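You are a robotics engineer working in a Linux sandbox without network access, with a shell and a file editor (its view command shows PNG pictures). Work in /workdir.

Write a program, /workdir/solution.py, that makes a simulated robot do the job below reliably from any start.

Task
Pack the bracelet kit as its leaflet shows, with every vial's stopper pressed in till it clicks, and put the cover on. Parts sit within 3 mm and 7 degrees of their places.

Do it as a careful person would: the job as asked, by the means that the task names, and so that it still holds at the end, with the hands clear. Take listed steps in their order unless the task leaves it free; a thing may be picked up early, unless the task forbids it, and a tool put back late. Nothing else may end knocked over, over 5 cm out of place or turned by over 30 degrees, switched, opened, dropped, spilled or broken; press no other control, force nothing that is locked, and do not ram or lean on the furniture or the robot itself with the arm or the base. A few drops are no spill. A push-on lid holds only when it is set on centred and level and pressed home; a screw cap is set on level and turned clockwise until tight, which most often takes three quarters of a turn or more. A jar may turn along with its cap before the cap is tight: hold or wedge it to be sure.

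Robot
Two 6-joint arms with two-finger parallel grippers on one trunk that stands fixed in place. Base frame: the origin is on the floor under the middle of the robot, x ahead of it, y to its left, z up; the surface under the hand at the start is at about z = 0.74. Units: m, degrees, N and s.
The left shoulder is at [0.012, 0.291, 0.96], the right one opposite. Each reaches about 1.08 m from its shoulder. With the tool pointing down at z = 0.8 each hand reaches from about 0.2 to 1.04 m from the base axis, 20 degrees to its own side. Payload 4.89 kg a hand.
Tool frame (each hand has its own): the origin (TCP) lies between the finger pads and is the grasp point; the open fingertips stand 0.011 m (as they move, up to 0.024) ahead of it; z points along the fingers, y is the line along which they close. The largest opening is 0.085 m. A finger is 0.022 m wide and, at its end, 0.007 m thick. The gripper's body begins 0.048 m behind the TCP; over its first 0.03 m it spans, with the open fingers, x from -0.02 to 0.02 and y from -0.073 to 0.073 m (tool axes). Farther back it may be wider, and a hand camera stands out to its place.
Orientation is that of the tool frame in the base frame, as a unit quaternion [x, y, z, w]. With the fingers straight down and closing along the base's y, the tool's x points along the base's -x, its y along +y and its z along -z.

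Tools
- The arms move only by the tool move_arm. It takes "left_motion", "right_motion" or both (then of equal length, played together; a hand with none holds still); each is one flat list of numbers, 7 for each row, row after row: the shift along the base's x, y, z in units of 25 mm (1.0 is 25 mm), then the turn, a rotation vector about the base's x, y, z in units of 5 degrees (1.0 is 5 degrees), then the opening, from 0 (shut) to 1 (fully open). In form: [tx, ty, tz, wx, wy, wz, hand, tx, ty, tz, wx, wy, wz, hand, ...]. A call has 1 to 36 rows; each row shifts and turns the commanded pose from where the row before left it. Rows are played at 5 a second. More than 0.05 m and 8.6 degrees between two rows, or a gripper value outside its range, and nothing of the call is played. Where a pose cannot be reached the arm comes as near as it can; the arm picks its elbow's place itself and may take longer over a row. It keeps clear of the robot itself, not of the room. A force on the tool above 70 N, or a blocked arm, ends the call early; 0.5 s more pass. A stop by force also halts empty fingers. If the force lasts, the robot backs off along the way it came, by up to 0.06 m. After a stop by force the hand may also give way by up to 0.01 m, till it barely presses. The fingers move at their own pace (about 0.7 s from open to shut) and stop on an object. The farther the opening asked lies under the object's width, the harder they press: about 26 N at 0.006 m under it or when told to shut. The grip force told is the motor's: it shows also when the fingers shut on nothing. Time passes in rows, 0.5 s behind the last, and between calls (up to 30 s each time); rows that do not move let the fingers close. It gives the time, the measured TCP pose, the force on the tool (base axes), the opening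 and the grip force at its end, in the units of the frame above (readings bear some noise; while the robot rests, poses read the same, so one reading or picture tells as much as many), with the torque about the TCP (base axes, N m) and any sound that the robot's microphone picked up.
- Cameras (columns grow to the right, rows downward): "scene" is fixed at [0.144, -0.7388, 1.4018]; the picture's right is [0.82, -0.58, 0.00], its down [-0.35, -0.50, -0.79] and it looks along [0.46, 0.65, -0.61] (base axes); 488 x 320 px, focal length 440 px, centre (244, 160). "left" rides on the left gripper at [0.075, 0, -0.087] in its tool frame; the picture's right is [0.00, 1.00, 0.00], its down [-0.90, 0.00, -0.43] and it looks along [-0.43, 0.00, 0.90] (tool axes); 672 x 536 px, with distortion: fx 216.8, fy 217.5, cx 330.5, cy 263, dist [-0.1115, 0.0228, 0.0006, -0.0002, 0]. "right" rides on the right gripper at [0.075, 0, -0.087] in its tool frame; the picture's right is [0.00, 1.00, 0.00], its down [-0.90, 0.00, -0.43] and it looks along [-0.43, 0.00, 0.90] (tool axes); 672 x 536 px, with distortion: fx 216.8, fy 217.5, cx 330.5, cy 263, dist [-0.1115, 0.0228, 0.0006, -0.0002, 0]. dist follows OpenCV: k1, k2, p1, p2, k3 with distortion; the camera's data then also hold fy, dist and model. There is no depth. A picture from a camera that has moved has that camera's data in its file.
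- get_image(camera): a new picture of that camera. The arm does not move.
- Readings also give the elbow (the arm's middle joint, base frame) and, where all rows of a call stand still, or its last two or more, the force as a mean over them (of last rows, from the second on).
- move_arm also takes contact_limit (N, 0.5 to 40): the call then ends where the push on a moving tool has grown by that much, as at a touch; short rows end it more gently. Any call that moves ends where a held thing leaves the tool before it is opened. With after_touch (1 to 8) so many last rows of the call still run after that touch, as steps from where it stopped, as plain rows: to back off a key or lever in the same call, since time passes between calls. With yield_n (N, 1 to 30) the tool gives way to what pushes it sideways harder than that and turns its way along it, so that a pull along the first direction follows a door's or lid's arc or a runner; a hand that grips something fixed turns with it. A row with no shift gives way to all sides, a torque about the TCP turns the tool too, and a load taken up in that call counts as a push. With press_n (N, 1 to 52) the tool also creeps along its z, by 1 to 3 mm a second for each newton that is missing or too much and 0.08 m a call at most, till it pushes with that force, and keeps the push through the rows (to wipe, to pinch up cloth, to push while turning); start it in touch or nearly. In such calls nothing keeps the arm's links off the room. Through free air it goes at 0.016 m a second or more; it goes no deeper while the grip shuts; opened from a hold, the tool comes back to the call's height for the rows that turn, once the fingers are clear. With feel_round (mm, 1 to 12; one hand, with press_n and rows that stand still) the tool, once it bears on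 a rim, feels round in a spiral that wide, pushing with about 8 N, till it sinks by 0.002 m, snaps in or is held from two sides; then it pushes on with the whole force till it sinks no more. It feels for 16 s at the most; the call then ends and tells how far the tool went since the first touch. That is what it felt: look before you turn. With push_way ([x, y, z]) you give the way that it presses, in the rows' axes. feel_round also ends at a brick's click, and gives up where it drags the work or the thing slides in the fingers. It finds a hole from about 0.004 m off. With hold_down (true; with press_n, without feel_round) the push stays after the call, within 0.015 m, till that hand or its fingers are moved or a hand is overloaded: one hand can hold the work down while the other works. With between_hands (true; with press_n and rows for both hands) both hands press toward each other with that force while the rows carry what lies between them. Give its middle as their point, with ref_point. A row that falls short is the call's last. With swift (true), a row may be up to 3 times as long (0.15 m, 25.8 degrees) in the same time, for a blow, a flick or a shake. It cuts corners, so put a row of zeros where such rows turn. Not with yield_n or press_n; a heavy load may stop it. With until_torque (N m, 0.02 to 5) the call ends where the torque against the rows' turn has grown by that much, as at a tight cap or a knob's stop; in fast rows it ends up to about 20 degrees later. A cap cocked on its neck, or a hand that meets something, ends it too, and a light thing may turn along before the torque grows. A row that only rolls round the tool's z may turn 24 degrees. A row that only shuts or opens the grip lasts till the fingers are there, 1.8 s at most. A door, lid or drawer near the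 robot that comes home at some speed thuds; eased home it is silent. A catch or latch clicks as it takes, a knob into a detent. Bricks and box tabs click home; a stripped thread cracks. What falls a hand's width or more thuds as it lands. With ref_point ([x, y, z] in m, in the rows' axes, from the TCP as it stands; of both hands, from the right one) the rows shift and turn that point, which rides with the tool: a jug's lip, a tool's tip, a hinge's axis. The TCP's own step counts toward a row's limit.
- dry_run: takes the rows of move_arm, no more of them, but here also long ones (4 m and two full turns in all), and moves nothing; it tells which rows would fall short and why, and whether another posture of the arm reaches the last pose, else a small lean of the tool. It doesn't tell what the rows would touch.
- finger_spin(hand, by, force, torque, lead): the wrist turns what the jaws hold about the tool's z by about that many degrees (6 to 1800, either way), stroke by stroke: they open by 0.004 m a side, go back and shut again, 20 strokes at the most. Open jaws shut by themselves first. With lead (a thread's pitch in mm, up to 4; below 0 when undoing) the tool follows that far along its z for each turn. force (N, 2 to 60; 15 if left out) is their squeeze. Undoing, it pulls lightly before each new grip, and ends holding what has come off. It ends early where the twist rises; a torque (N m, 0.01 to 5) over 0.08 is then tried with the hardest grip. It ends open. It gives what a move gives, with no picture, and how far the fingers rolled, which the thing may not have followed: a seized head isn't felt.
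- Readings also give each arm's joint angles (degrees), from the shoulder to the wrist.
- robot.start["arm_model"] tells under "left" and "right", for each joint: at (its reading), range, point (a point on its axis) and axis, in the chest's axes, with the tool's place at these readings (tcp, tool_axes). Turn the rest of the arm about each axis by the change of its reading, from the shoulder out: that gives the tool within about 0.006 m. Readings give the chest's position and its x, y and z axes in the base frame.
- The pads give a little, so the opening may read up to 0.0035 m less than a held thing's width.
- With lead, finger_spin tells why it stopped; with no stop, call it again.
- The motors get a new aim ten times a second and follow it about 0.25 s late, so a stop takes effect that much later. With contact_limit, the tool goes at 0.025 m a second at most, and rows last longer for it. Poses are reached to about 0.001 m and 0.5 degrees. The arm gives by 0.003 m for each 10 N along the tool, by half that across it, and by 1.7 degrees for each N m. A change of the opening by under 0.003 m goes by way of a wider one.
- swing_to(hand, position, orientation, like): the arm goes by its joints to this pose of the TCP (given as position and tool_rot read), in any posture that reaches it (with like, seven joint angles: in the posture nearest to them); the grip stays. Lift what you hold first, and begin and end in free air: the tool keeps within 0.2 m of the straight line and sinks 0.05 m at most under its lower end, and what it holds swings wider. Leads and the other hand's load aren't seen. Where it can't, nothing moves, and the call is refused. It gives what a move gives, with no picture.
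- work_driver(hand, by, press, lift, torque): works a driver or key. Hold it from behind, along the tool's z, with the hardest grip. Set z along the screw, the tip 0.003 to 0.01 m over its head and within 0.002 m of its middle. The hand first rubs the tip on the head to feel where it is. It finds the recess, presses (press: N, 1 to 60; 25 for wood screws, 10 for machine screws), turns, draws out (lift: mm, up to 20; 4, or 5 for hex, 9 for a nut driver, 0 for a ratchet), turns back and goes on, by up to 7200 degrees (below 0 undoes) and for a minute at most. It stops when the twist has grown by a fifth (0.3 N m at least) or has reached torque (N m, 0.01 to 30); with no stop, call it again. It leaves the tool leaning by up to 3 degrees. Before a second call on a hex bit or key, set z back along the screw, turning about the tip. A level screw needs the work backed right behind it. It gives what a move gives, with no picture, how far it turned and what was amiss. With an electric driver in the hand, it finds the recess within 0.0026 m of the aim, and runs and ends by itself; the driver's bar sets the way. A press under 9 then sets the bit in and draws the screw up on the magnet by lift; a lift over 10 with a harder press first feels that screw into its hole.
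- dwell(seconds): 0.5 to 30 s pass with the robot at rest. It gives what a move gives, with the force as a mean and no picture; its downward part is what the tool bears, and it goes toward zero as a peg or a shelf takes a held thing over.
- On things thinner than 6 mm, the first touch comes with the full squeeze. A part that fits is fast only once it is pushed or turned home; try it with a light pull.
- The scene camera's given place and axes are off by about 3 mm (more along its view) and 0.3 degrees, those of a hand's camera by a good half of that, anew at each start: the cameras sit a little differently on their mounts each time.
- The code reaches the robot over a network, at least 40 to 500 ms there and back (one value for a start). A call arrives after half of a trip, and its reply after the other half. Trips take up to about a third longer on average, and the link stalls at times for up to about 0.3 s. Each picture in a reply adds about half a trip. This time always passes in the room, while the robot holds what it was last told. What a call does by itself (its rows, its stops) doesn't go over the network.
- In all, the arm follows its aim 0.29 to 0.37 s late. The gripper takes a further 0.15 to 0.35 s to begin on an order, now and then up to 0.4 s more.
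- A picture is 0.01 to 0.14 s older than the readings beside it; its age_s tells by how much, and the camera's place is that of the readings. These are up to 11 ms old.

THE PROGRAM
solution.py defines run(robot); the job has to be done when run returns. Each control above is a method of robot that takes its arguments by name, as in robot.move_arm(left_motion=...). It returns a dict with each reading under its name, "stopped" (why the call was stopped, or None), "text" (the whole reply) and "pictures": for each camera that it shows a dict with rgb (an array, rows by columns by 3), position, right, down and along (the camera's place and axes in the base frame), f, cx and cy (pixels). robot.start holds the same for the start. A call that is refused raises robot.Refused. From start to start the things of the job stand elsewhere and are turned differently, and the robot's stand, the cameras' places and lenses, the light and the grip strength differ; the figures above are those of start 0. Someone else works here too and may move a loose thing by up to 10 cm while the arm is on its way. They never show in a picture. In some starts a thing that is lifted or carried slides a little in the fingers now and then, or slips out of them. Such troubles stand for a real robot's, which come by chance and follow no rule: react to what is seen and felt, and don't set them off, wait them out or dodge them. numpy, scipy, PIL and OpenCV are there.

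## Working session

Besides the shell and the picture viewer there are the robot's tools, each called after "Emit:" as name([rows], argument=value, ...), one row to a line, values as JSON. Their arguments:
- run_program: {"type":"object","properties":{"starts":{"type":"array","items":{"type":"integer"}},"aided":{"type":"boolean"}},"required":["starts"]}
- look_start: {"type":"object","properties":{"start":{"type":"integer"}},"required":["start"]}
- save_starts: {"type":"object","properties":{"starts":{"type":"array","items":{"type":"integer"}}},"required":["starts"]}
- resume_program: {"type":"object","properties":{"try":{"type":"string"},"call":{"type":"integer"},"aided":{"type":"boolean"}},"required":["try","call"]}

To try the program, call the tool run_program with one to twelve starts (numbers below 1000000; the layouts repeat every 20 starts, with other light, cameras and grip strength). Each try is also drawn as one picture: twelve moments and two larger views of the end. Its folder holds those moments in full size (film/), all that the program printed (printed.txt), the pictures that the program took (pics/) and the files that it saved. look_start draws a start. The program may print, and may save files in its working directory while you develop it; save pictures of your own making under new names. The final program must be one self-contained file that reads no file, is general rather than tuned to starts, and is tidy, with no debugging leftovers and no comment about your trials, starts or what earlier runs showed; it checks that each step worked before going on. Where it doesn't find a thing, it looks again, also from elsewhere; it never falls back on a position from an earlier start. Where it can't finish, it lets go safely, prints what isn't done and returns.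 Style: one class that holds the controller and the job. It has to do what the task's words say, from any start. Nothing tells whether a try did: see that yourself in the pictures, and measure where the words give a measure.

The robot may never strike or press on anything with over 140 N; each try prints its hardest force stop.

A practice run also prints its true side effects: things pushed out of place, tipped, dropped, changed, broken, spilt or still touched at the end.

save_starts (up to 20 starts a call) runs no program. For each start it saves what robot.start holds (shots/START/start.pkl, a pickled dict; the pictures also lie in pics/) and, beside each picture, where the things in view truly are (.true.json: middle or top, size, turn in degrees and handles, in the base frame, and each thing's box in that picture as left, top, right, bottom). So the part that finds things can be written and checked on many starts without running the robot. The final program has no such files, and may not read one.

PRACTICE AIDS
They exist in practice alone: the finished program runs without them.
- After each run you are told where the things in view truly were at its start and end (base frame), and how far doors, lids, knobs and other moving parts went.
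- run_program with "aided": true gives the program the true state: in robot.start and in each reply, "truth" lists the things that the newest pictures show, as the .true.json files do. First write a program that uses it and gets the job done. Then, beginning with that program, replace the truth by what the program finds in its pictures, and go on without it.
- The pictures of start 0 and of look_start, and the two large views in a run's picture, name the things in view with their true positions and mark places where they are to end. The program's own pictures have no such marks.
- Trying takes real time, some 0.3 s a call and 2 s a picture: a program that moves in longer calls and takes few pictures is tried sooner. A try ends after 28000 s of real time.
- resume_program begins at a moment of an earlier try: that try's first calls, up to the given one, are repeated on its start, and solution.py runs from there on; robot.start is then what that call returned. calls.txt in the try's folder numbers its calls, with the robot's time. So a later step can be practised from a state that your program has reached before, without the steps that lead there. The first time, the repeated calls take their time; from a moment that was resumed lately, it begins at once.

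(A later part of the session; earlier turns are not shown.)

View /workdir/v/allsc.png

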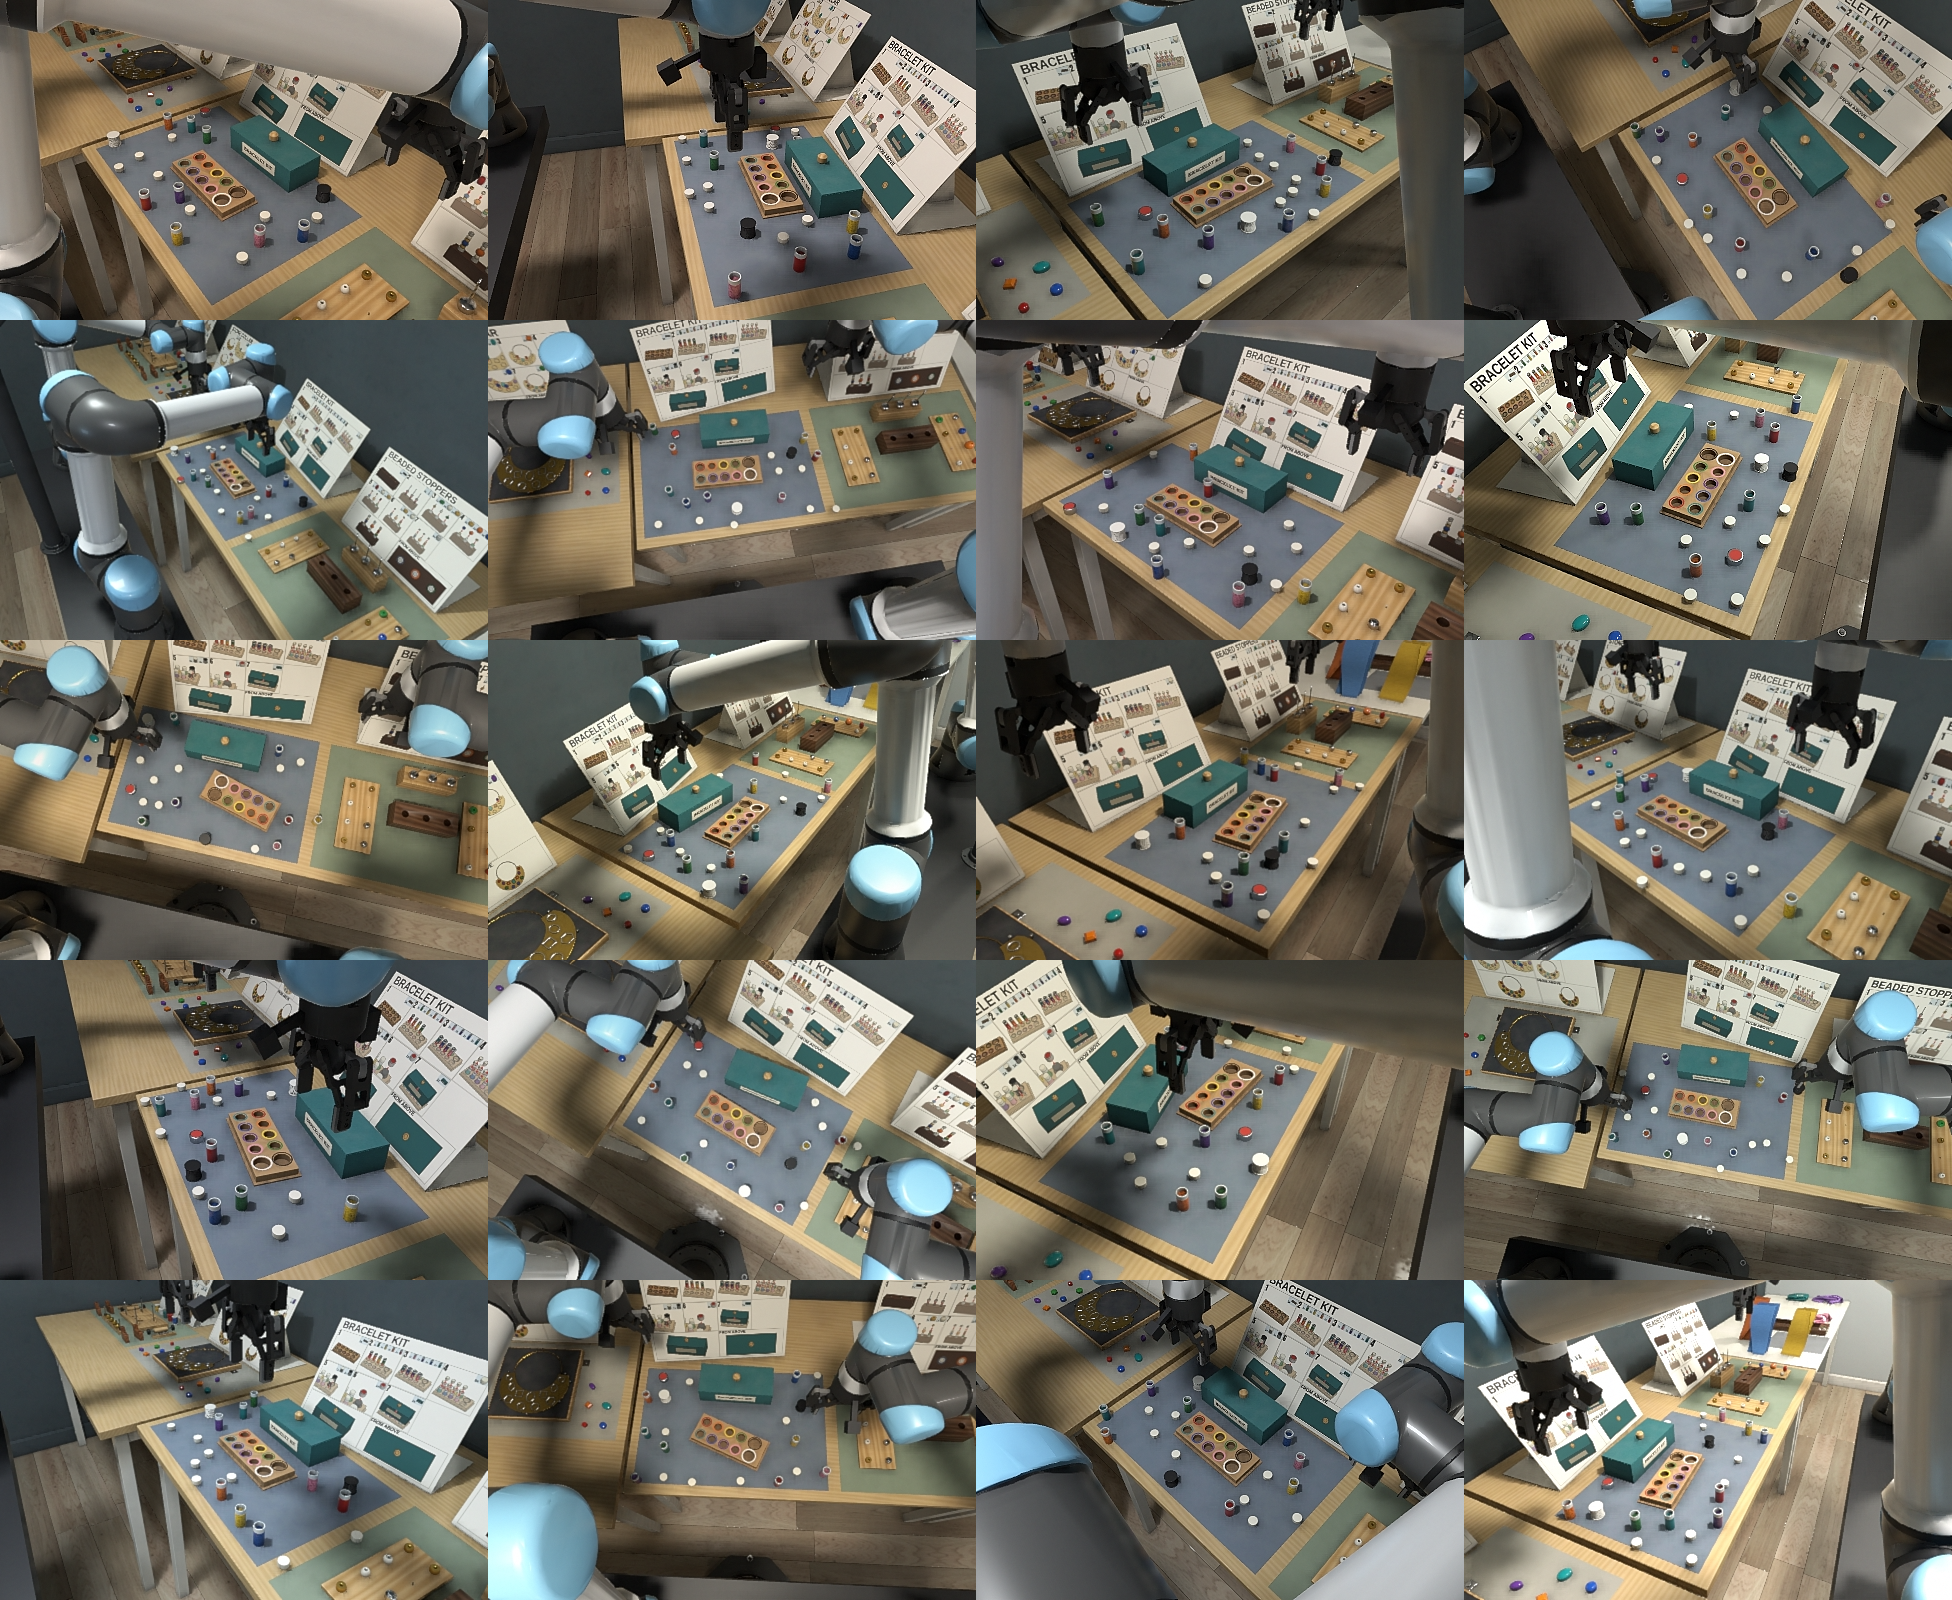

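Emit:
look_start(start=1)

```text
t: 0.0
left_position: [0.635, 0.335, 0.9917]
left_tool_rot: [0.0, 1.0, 0.0, 0.0]
left_force: [0.0, -0.3, -0.4]
left_moment: [0.02, 0.03, -0.01]
left_gripper_width: 0.0853
left_gripper_force: 0.0
left_joint angles: [-4.9, 13.5, 0.0, 97.4, 110.9, 90.0, -4.9]
left_elbow: [0.1592, 0.4217, 1.3728]
right_position: [0.5528, -0.0943, 1.0255]
right_tool_rot: [0.0, 1.0, 0.0, 0.0]
right_force: [0.2, 1.2, -0.3]
right_moment: [-0.01, 0.0, 0.03]
right_gripper_width: 0.0854
right_gripper_force: 0.0
right_joint angles: [20.4, 13.3, 0.0, 92.4, 105.7, 90.0, 20.4]
right_elbow: [0.1499, -0.3798, 1.3742]
chest position: [0.0002, -0.0001, 0.9601]
chest axes: [[1.0, 0.0, 0.0], [0.0, 1.0, 0.0], [0.0, 0.0, 1.0]]
pictures: runs/002_start1/pics/000_scene.png, runs/002_start1/pics/000_right.png, runs/002_start1/pics/000_left.png
```

View /workdir/runs/002_start1/pics/000_right.png

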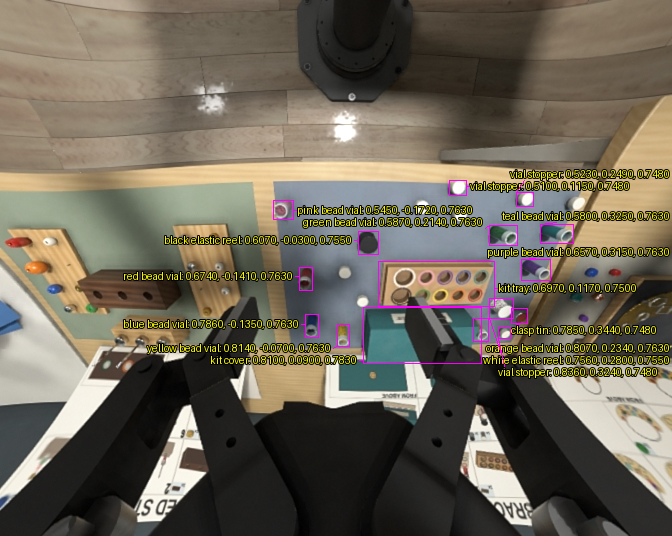

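```bash
cd /workdir; ls -R runs; cat > solution.py <<'EOF'
import numpy as np, pickle
from scipy.spatial.transform import Rotation as R
def run(robot):
    print(robot.start.get('truth'))
    s=robot.start
    def go(hand,p,rot):
        return robot.swing_to(hand=hand,position=list(map(float,p)),orientation=list(map(float,rot.as_quat())))
    down=R.from_quat([0,1,0,0])
    # leaflet: camera facing it, upright
    flip=R.from_euler('z',180,degrees=True)*down
    for i,(p,rot) in enumerate([((0.70,-0.03,1.0),R.from_euler('y',-30,degrees=True)*down),
                  ((0.78,-0.03,1.02),R.from_euler('y',-10,degrees=True)*down),
                  ((0.78,-0.12,1.02),R.from_euler('y',-10,degrees=True)*down),
                  ((0.78,0.06,1.02),R.from_euler('y',-10,degrees=True)*down),
                  ((0.72,-0.03,1.08),R.from_euler('y',-65,degrees=True)*down),
                  ((0.75,-0.03,1.10),R.from_euler('y',-50,degrees=True)*down),
                  ((0.52,-0.07,0.9),down),
                  ((0.52,-0.07,0.82),down),
                  ]):
        try:
            r=go('left',p,rot)
            print(r['text'])
            r=robot.get_image(camera='left')
            print(r.keys())
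        except robot.Refused as e:
            print('refused',e)
    print(r['text'])
    r=robot.move_arm(left_motion=[0,0,1,0,0,0,1])
    print(r['text']); print(r.keys(), r['pictures'].keys())
EOF
```

```text
runs:
002_start1

runs/002_start1:
pics

runs/002_start1/pics:
000_left.json
000_left.png
000_right.json
000_right.png
000_scene.json
000_scene.png
```

```bash
cd /workdir; cat > solution.py <<'EOF'
import numpy as np, pickle
from scipy.spatial.transform import Rotation as R
def run(robot):
    print(robot.start.get('truth'))
    s=robot.start
    def go(hand,p,rot):
        return robot.swing_to(hand=hand,position=list(map(float,p)),orientation=list(map(float,rot.as_quat())))
    down=R.from_quat([0,1,0,0])
    def T(a): return R.from_euler('y',-a,degrees=True)*down
    go('left',(0.55,0.45,1.05),down)
    for i,(p,rot) in enumerate([((0.70,-0.2,1.02),T(30)),
                  ((0.76,-0.05,1.04),T(50)),
                  ((0.82,-0.14,1.06),T(50)),
                  ((0.84,-0.14,1.03),T(50)),
                  ((0.84,-0.05,1.03),T(50)),
                  ((0.84,0.04,1.03),T(50)),
                  ((0.81,0.04,0.95),T(45)),
                  ((0.81,-0.05,0.95),T(45)),
                  ((0.81,-0.14,0.95),T(45)),
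                  ((0.56,-0.07,0.9),down),
                  ((0.56,-0.07,0.83),down),
                  ]):
        try:
            r=go('right',p,rot)
            r=robot.get_image(camera='right')
        except robot.Refused as e:
            print('refused',e)
    print(r.keys())
    print(r['text'])
    r=robot.move_arm(right_motion=[0,0,1,0,0,0,1])
    print(r['text']); print(r.keys(), r['pictures'].keys())
EOF
```

```text
(no output)
```

Emit:
run_program(starts=[0], aided=true)

```text
start 0: the program ran to its end; ended at 21 s after 24 calls; force stops 0; side effects: none; picture: runs/003_start0/film.png
truly, at the start (base frame, m): kit tray middle [0.523, -0.07, 0.75], turned -89.0 degrees; red bead vial middle [0.369, -0.052, 0.763], turned -140.0 degrees; orange bead vial middle [0.552, 0.197, 0.763], turned -167.0 degrees; yellow bead vial middle [0.376, -0.179, 0.763], turned -153.0 degrees; green bead vial middle [0.604, 0.082, 0.763], turned 67.0 degrees; teal bead vial middle [0.596, 0.148, 0.763], turned -73.0 degrees; blue bead vial middle [0.584, -0.315, 0.763], turned -36.0 degrees; purple bead vial middle [0.438, -0.075, 0.763], turned -121.0 degrees; pink bead vial middle [0.506, -0.275, 0.763], turned 16.0 degrees; black elastic reel middle [0.7, -0.25, 0.755], turned 8.0 degrees; white elastic reel middle [0.404, 0.212, 0.755], turned 29.0 degrees; clasp tin middle [0.668, 0.198, 0.748], turned 27.0 degrees; kit cover middle [0.691, -0.081, 0.783], turned -88.0 degrees; vial stopper middle [0.532, 0.139, 0.748], turned -62.0 degrees; vial stopper middle [0.433, 0.019, 0.748], turned -146.0 degrees; vial stopper middle [0.37, 0.099, 0.748], turned 121.0 degrees
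truly, at the end (base frame, m): kit tray middle [0.523, -0.07, 0.75], turned -89.0 degrees; red bead vial middle [0.369, -0.052, 0.763], turned -140.0 degrees; orange bead vial middle [0.552, 0.197, 0.763], turned -167.0 degrees; yellow bead vial middle [0.376, -0.179, 0.763], turned -153.0 degrees; green bead vial middle [0.604, 0.082, 0.763], turned 67.0 degrees; teal bead vial middle [0.596, 0.148, 0.763], turned -73.0 degrees; blue bead vial middle [0.584, -0.315, 0.763], turned -36.0 degrees; purple bead vial middle [0.438, -0.075, 0.763], turned -121.0 degrees; pink bead vial middle [0.506, -0.275, 0.763], turned 16.0 degrees; black elastic reel middle [0.7, -0.25, 0.755], turned 8.0 degrees; white elastic reel middle [0.404, 0.212, 0.755], turned 29.0 degrees; clasp tin middle [0.668, 0.198, 0.748], turned 27.0 degrees; kit cover middle [0.691, -0.081, 0.783], turned -88.0 degrees; vial stopper middle [0.532, 0.139, 0.748], turned -62.0 degrees; vial stopper middle [0.433, 0.019, 0.748], turned -146.0 degrees; vial stopper middle [0.37, 0.099, 0.748], turned 121.0 degrees
, 0.046], 'yaw': -121.0, 'tilt': 0, 'foot_top_z': [0.74, 0.786]}, {'name': 'pink bead vial', 'centre': [0.506, -0.275, 0.763], 'size': [0.022, 0.022, 0.046], 'yaw': 16.0, 'tilt': 0, 'foot_top_z': [0.74, 0.786]}, {'name': 'black elastic reel', 'centre': [0.7, -0.25, 0.755], 'size': [0.032, 0.032, 0.03], 'yaw': 8.0, 'tilt': 0, 'foot_top_z': [0.74, 0.77]}, {'name': 'white elastic reel', 'centre': [0.404, 0.212, 0.755], 'size': [0.032, 0.032, 0.03], 'yaw': 29.0, 'tilt': 0, 'foot_top_z': [0.74, 0.77]}, {'name': 'clasp tin', 'centre': [0.668, 0.198, 0.748], 'size': [0.03, 0.03, 0.017], 'yaw': 27.0, 'tilt': 0, 'foot_top_z': [0.74, 0.757]}, {'name': 'kit cover', 'centre': [0.691, -0.081, 0.783], 'size':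 [0.22, 0.094, 0.086], 'yaw': -88.0, 'tilt': 0, 'foot_top_z': [0.74, 0.826]}, {'name': 'vial stopper', 'centre': [0.532, 0.139, 0.748], 'size': [0.022, 0.022, 0.017], 'yaw': -62.0, 'tilt': 0, 'foot_top_z': [0.74, 0.757]}, {'name': 'vial stopper', 'centre': [0.433, 0.019, 0.748], 'size': [0.022, 0.022, 0.017], 'yaw': -146.0, 'tilt': 0, 'foot_top_z': [0.74, 0.757]}, {'name': 'vial stopper', 'centre': [0.37, 0.099, 0.748], 'size': [0.022, 0.022, 0.017], 'yaw': 121.0, 'tilt': 0, 'foot_top_z': [0.74, 0.757]}]
dict_keys(['stopped', 'text', 'taken', 'truth', 'pictures'])
taken
t: 21.3
left_position: [0.5502, 0.4498, 1.0503]
left_tool_rot: [0.0, 1.0, 0.0, 0.0]
left_force: [-0.1, 0.1, 0.5]
left_moment: [-0.01, 0.0, 0.01]
left_gripper_width: 0.0852
left_gripper_force: 0.1
left_joint angles: [-19.3, -1.1, 0.0, 104.8, 103.7, 90.0, -19.3]
left_elbow: [0.0537, 0.4113, 1.3847]
right_position: [0.5601, -0.0706, 0.8554]
right_tool_rot: [0.001, 1.0, 0.001, 0.002]
right_force: [0.0, 0.7, -0.9]
right_moment: [0.0, -0.02, 0.02]
right_gripper_width: 0.0852
right_gripper_force: 0.1
right_joint angles: [22.3, 26.2, 0.0, 102.3, 128.7, 90.0, 22.4]
right_elbow: [0.2318, -0.3409, 1.3429]
right joints allow a turn about the tool's z of: [150.0, -190.0]
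chest position: [-0.0001, 0.0001, 0.9601]
chest axes: [[1.0, 0.0, 0.0], [0.0, 1.0, 0.0], [0.0, 0.0, 1.0]]
dict_keys(['stopped', 'text', 't', 'left_position', 'left_tool_rot', 'left_force', 'left_moment', 'left_gripper_width', 'left_gripper_force', 'left_joint angles', 'left_elbow', 'right_position', 'right_tool_rot', 'right_force', 'right_moment', 'right_gripper_width', 'right_gripper_force', 'right_joint angles', 'right_elbow', "right joints allow a turn about the tool's z of", 'chest position', 'chest axes', 'truth', 'pictures']) dict_keys([])
```

```bash
cd /workdir; ls -R runs/003_start0; cat runs/003_start0/calls.txt
```

```text
runs/003_start0:
calls.txt
film
film.png
pics
printed.txt
solution.py

runs/003_start0/film:
00_0s.png
01_0s.png
02_6s.png
03_6s.png
04_6s.png
05_11s.png
06_11s.png
07_16s.png
08_16s.png
09_16s.png
10_21s.png
11_21s.png

runs/003_start0/pics:
000_left.json
000_left.png
000_right.json
000_right.png
000_scene.json
000_scene.png
003_right.json
003_right.png
006_right.json
006_right.png
008_right.json
008_right.png
010_right.json
010_right.png
013_right.json
013_right.png
015_right.json
015_right.png
017_right.json
017_right.png
019_right.json
019_right.png
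022_right.json
022_right.png
024_right.json
024_right.png
026_right.json
026_right.png
1 2.5 s swing_to
2 4.1 s swing_to
3 4.2 s get_image
4 5.5 s swing_to
5 5.6 s get_image
6 7.5 s swing_to
7 7.6 s get_image
8 9.4 s swing_to
9 9.5 s get_image
10 10.6 s swing_to
11 10.7 s get_image
12 11.8 s swing_to
13 11.9 s get_image
14 12.9 s swing_to
15 13.0 s get_image
16 14.3 s swing_to
17 14.4 s get_image
18 16.3 s swing_to
19 16.4 s get_image
20 19.1 s swing_to
21 19.2 s get_image
22 20.3 s swing_to
23 20.4 s get_image
24 21.3 s move_arm
```

View /workdir/runs/003_start0/film.png

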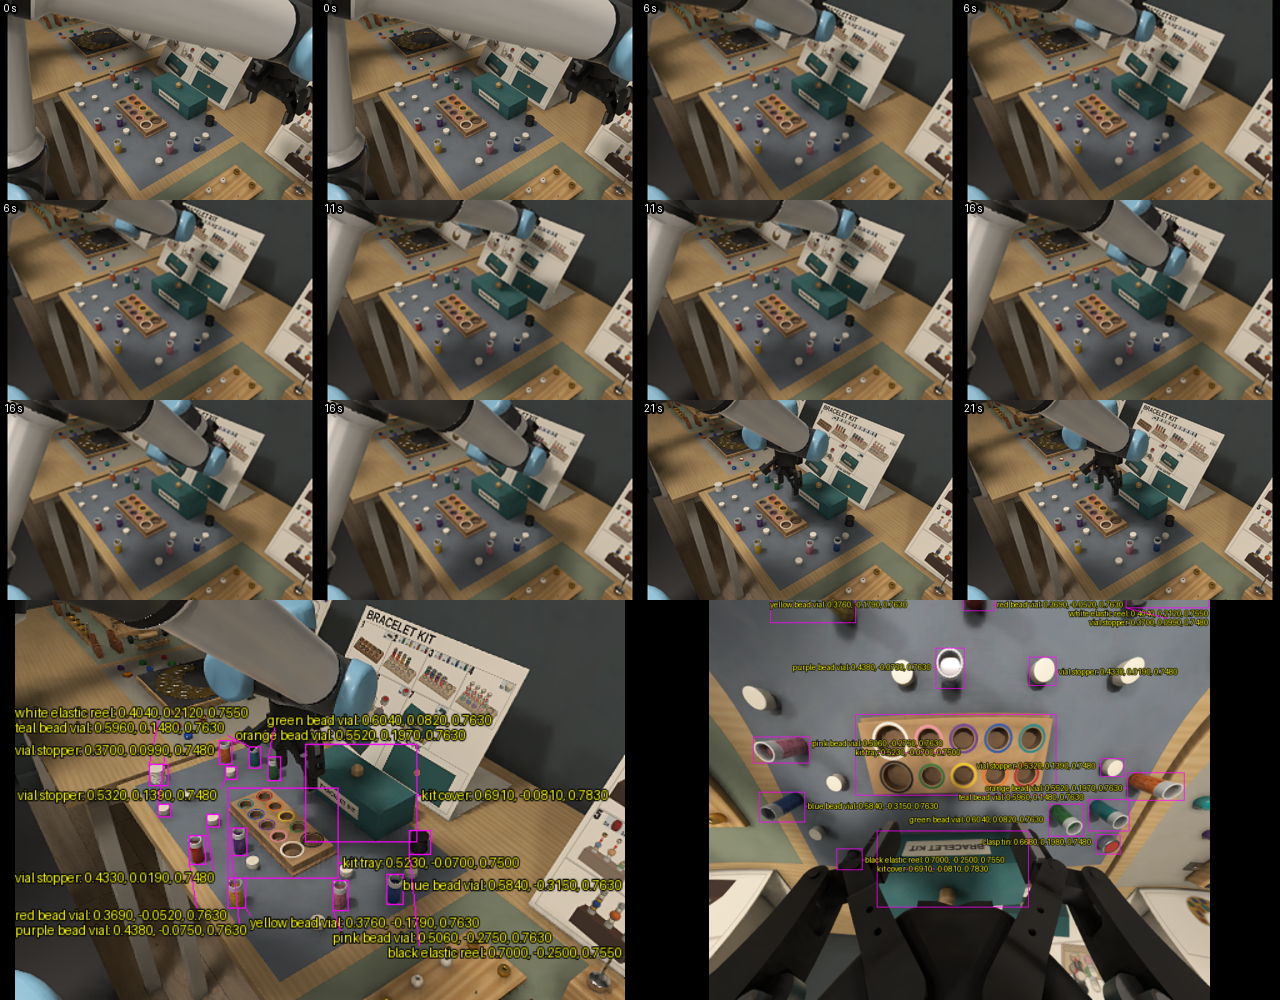

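```bash
cd /workdir; python3 -c "
from PIL import Image
import glob
fs=['003','006','008','010','013','015','017','019','022']
W=Image.new('RGB',(672*3,536*3))
for i,f in enumerate(fs):
    W.paste(Image.open(f'runs/003_start0/pics/{f}_right.png').rotate(180),((i%3)*672,(i//3)*536))
W.save('v/leaf.png')
"
```

```text
(no output)
```

View /workdir/v/leaf.png

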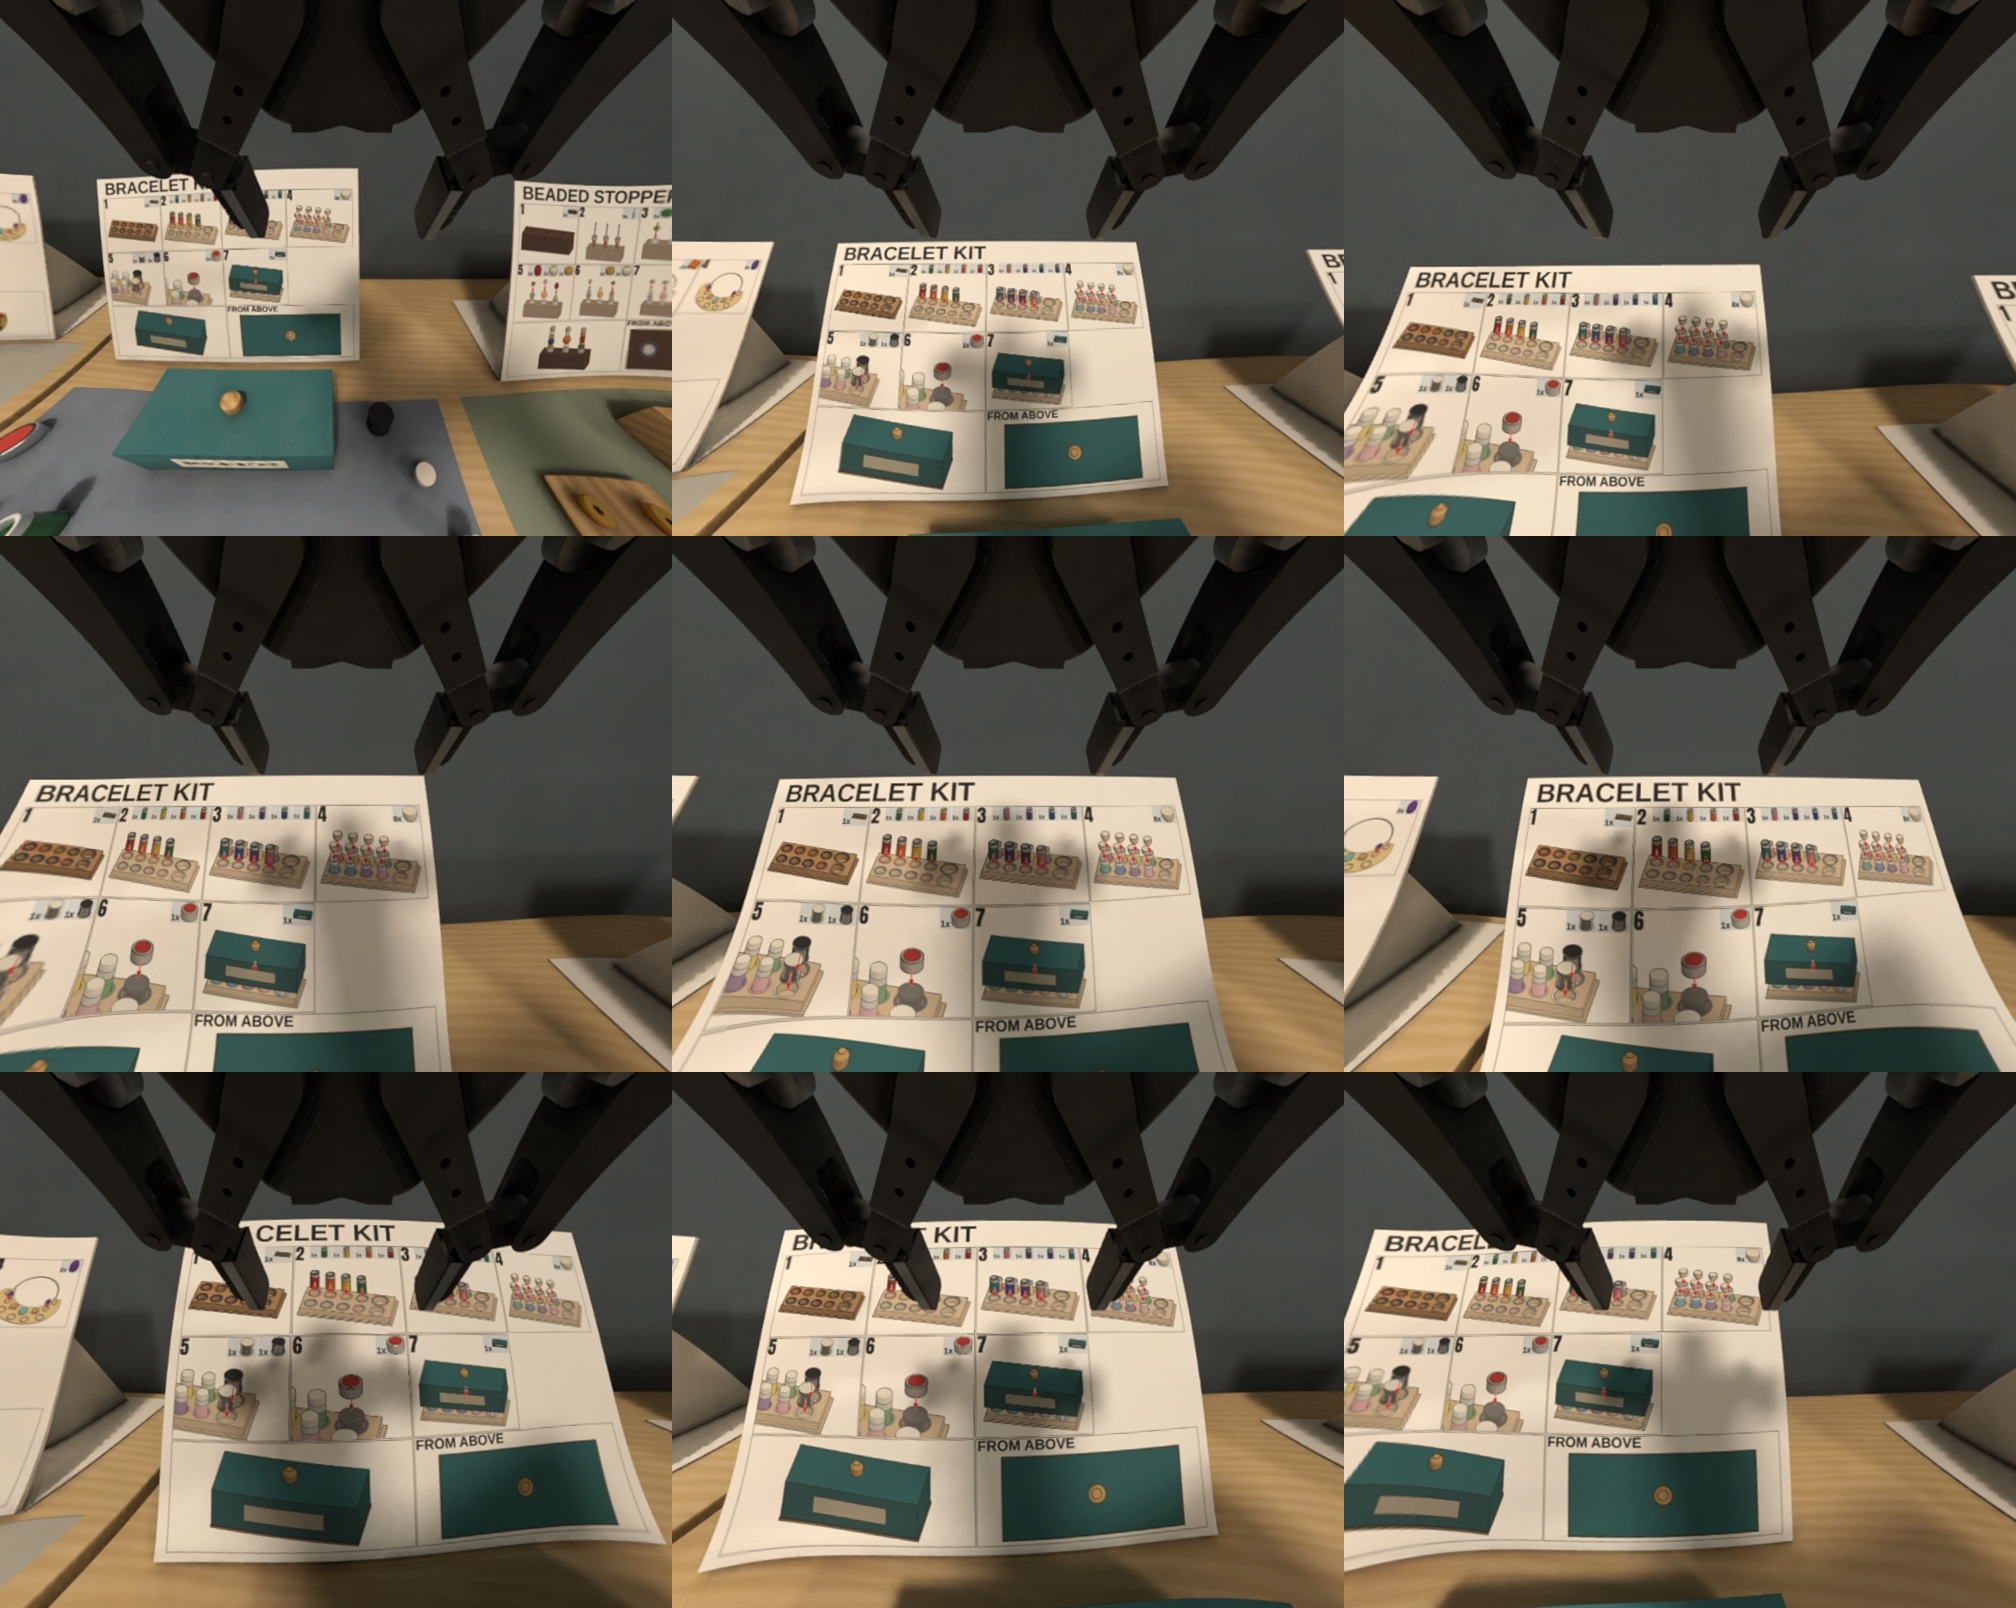

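```bash
cd /workdir; python3 -c "
from PIL import Image
im=Image.open('runs/003_start0/pics/013_right.png').rotate(180).crop((30,230,560,536)); im.resize((im.width*7//2,im.height*7//2),Image.LANCZOS).save('v/leaf2.png')
im=Image.open('runs/003_start0/pics/024_right.png'); im.resize((im.width*2,im.height*2),Image.LANCZOS).save('v/a.png')
im=Image.open('runs/003_start0/pics/026_right.png'); im.resize((im.width*2,im.height*2),Image.LANCZOS).save('v/b.png')
"; cat runs/003_start0/pics/026_right.json
```

```text
{"position": [0.483, -0.0691, 0.9176], "right": [0.0032, 1.0, 0.001], "down": [0.9023, -0.0034, 0.4311], "along": [0.4311, -0.0005, -0.9023], "f": 216.8, "cx": 330.5, "cy": 263.0, "fy": 217.5, "dist": [-0.1115, 0.0228, 0.0006, -0.0002, 0], "model": "radial", "age_s": 0.045}
```

View /workdir/v/leaf2.png

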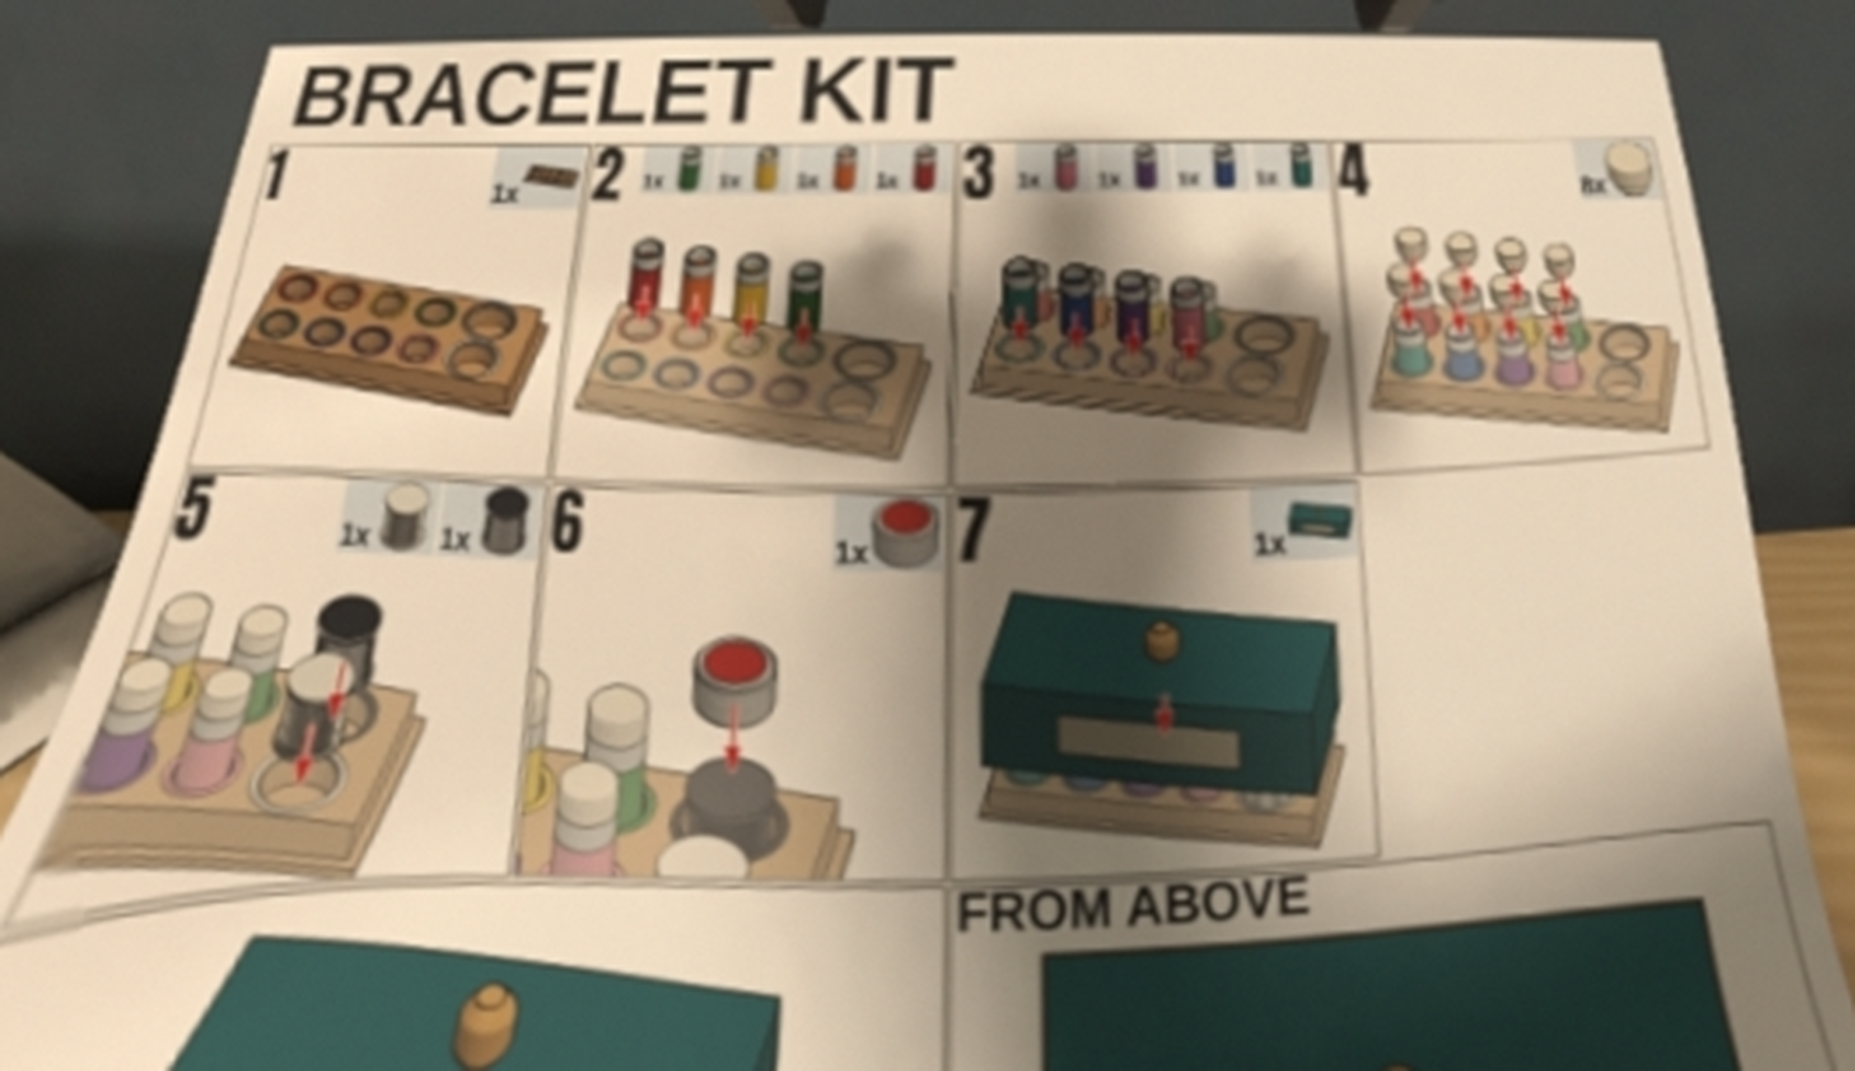

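View /workdir/v/b.png

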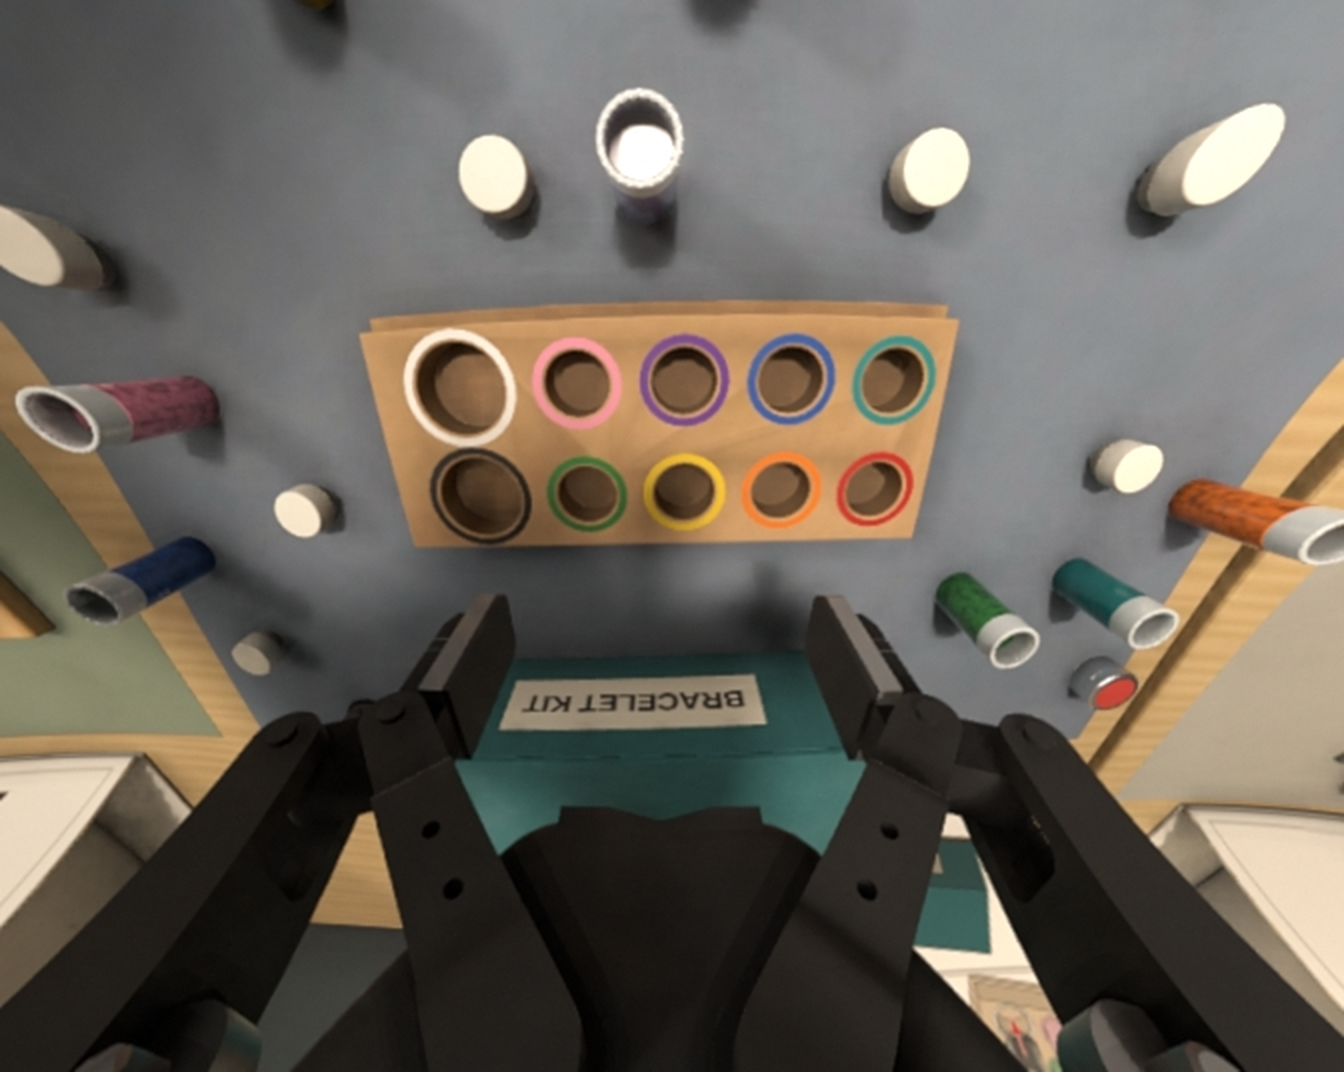

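```bash
cd /workdir; mkdir -p dev; cat > dev/base.py <<'EOF'
import numpy as np, pickle, cv2
from scipy.spatial.transform import Rotation as R
DOWN=R.from_quat([0,1,0,0])
def ori(yaw=0,tilt=0): return R.from_euler('z',yaw,degrees=True)*R.from_euler('y',-tilt,degrees=True)*DOWN
class B:
    def __init__(s,robot):
        s.r=robot; s.last=robot.start; s.op={'left':1.,'right':1.}; s.n=0; s.log=[]
    def pos(s,h): return np.array(s.last[h+'_position'])
    def rot(s,h): return R.from_quat(s.last[h+'_tool_rot'])
    def show(s,h,tag=''):
        r=s.last
        extra=[l for l in r['text'].split('\n') if not l.startswith(('left','right','chest','t:'))]
        print(tag,'t',r['t'],r[h+'_position'],np.round((s.rot(h)*DOWN.inv()).as_rotvec(degrees=True),2),'F',r[h+'_force'],'M',r[h+'_moment'],'w',r[h+'_gripper_width'],r[h+'_gripper_force'],r['stopped'],extra)
    def swing(s,h,p,rot):
        s.last=s.r.swing_to(hand=h,position=list(map(float,p)),orientation=list(map(float,rot.as_quat())))
    def rel(s,h,d=(0,0,0),w=(0,0,0),op=None,step=0.03,n=None,still=0,**kw):
        d=np.array(d,float); w=np.array(w,float)
        if op is not None: s.op[h]=op/0.085
        n=n or int(max(1,np.ceil(np.linalg.norm(d)/step),np.ceil(np.linalg.norm(w)/8)))
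        rows=[list(d/n/0.025)+list(w/n/5)+[s.op[h]]]*n+[[0]*6+[s.op[h]]]*still
        for i in range(0,len(rows),36):
            s.last=s.r.move_arm(**{h+'_motion':[float(x) for r in rows[i:i+36] for x in r]},**kw)
    def go(s,h,p,rot=None,**kw):
        w=(0,0,0) if rot is None else (rot*s.rot(h).inv()).as_rotvec(degrees=True)
        s.rel(h,np.array(p)-s.pos(h),w,**kw)
    def pic(s,c,tag=''):
        r=s.r.get_image(camera=c); p=dict(r['pictures'][c]); p['tag']=tag; p['cam']=c
        p['state']={k:v for k,v in s.last.items() if k not in('pictures','text')}
        p['truth']=r.get('truth')
        pickle.dump(p,open(f'p{s.n:03d}.pkl','wb')); s.n+=1
        return p
EOF
cat > dev/e1.py <<'EOF'
def run(robot):
    b=B(robot)
    b.go('left',(0.55,0.45,1.05)); b.show('left')
    h='right'
    b.go(h,(0.56,-0.07,0.95)); b.show(h)
    for yaw,z,off in [(0,0.95,0.0),(0,0.84,0.04),(45,0.84,0.04),(90,0.84,0.04),(135,0.86,0.04),(-45,0.84,0.04),(-90,0.84,0.04),(-135,0.86,0.04),(0,0.80,0.04)]:
        p=np.array([0.523,-0.07,z])+off*np.array([np.cos(np.radians(yaw)),np.sin(np.radians(yaw)),0])
        if yaw==-45: b.go(h,(0.56,-0.07,0.9),ori(0))
        b.go(h,p,ori(yaw)); b.show(h,f'want {p.round(4)} {yaw}'); b.pic(h,'cal')
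    # small steps
    b.go(h,(0.523,-0.07,0.84),ori(0)); b.show(h)
    for i in range(3):
        b.rel(h); b.show(h,'zero')
    for i in range(4):
        b.rel(h,(0.0003,0,0)); b.show(h,'+.3x')
    for i in range(4):
        b.rel(h,(-0.0003,0,0)); b.show(h,'-.3x')
    for i in range(3):
        b.go(h,(0.523,-0.07,0.84),ori(0)); b.show(h,'servo')
    for w in (0.06,0.04,0.03,0.02,0.0):
        b.rel(h,op=w); b.show(h,f'op {w}'); b.pic(h,f'op{w}')
    # table touch with shut fingers
    b.go(h,(0.40,-0.26,0.85),ori(0)); b.go(h,(0.40,-0.26,0.775)); b.show(h)
    b.rel(h,(0,0,-0.03),step=0.002,contact_limit=3); b.show(h,'touch shut')
    b.rel(h,(0,0,0.02)); b.rel(h,op=0.034)
    b.rel(h,(0,0,-0.03),step=0.002,contact_limit=3); b.show(h,'touch 34')
    b.rel(h,(0,0,0.02)); b.rel(h,op=0.022)
    b.rel(h,(0,0,-0.03),step=0.005,contact_limit=3); b.show(h,'touch 22')
    b.rel(h,(0,0,0.08),op=0.036)
    # stopper
    b.go(h,(0.433,0.019,0.85),ori(0)); b.go(h,(0.433,0.019,0.80),ori(0)); b.show(h); b.pic(h,'hover')
    b.go(h,(0.433,0.019,0.768),contact_limit=3); b.show(h); b.pic(h,'pre')
    b.rel(h,op=0.0); b.show(h,'grip'); b.pic(h,'grip')
    b.rel(h,(0,0,0.05)); b.show(h); b.pic(h,'lift')
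    b.go(h,(0.5,0.019,0.95)); b.pic(h,'high')
    b.go('left',(0.5,0.25,0.95),ori(-90,0)); b.go('left',(0.5,0.13,0.975),ori(-90,90)); b.show('left'); b.pic('left','side')
    b.go(h,(0.5,0.019,0.95),ori(90)); b.pic('left','side');
    b.go('left',(0.5,0.07,1.0),ori(-90,90)); b.show('left'); b.pic('left','side')
EOF
cat dev/base.py dev/e1.py > solution.py
```

```text
(no output)
```

```bash
cd /workdir; sed -i 's/(0.5,0.07,1.0)/(0.5,0.085,0.99)/' dev/e1.py; cat dev/base.py dev/e1.py > solution.py
```

```text
(no output)
```

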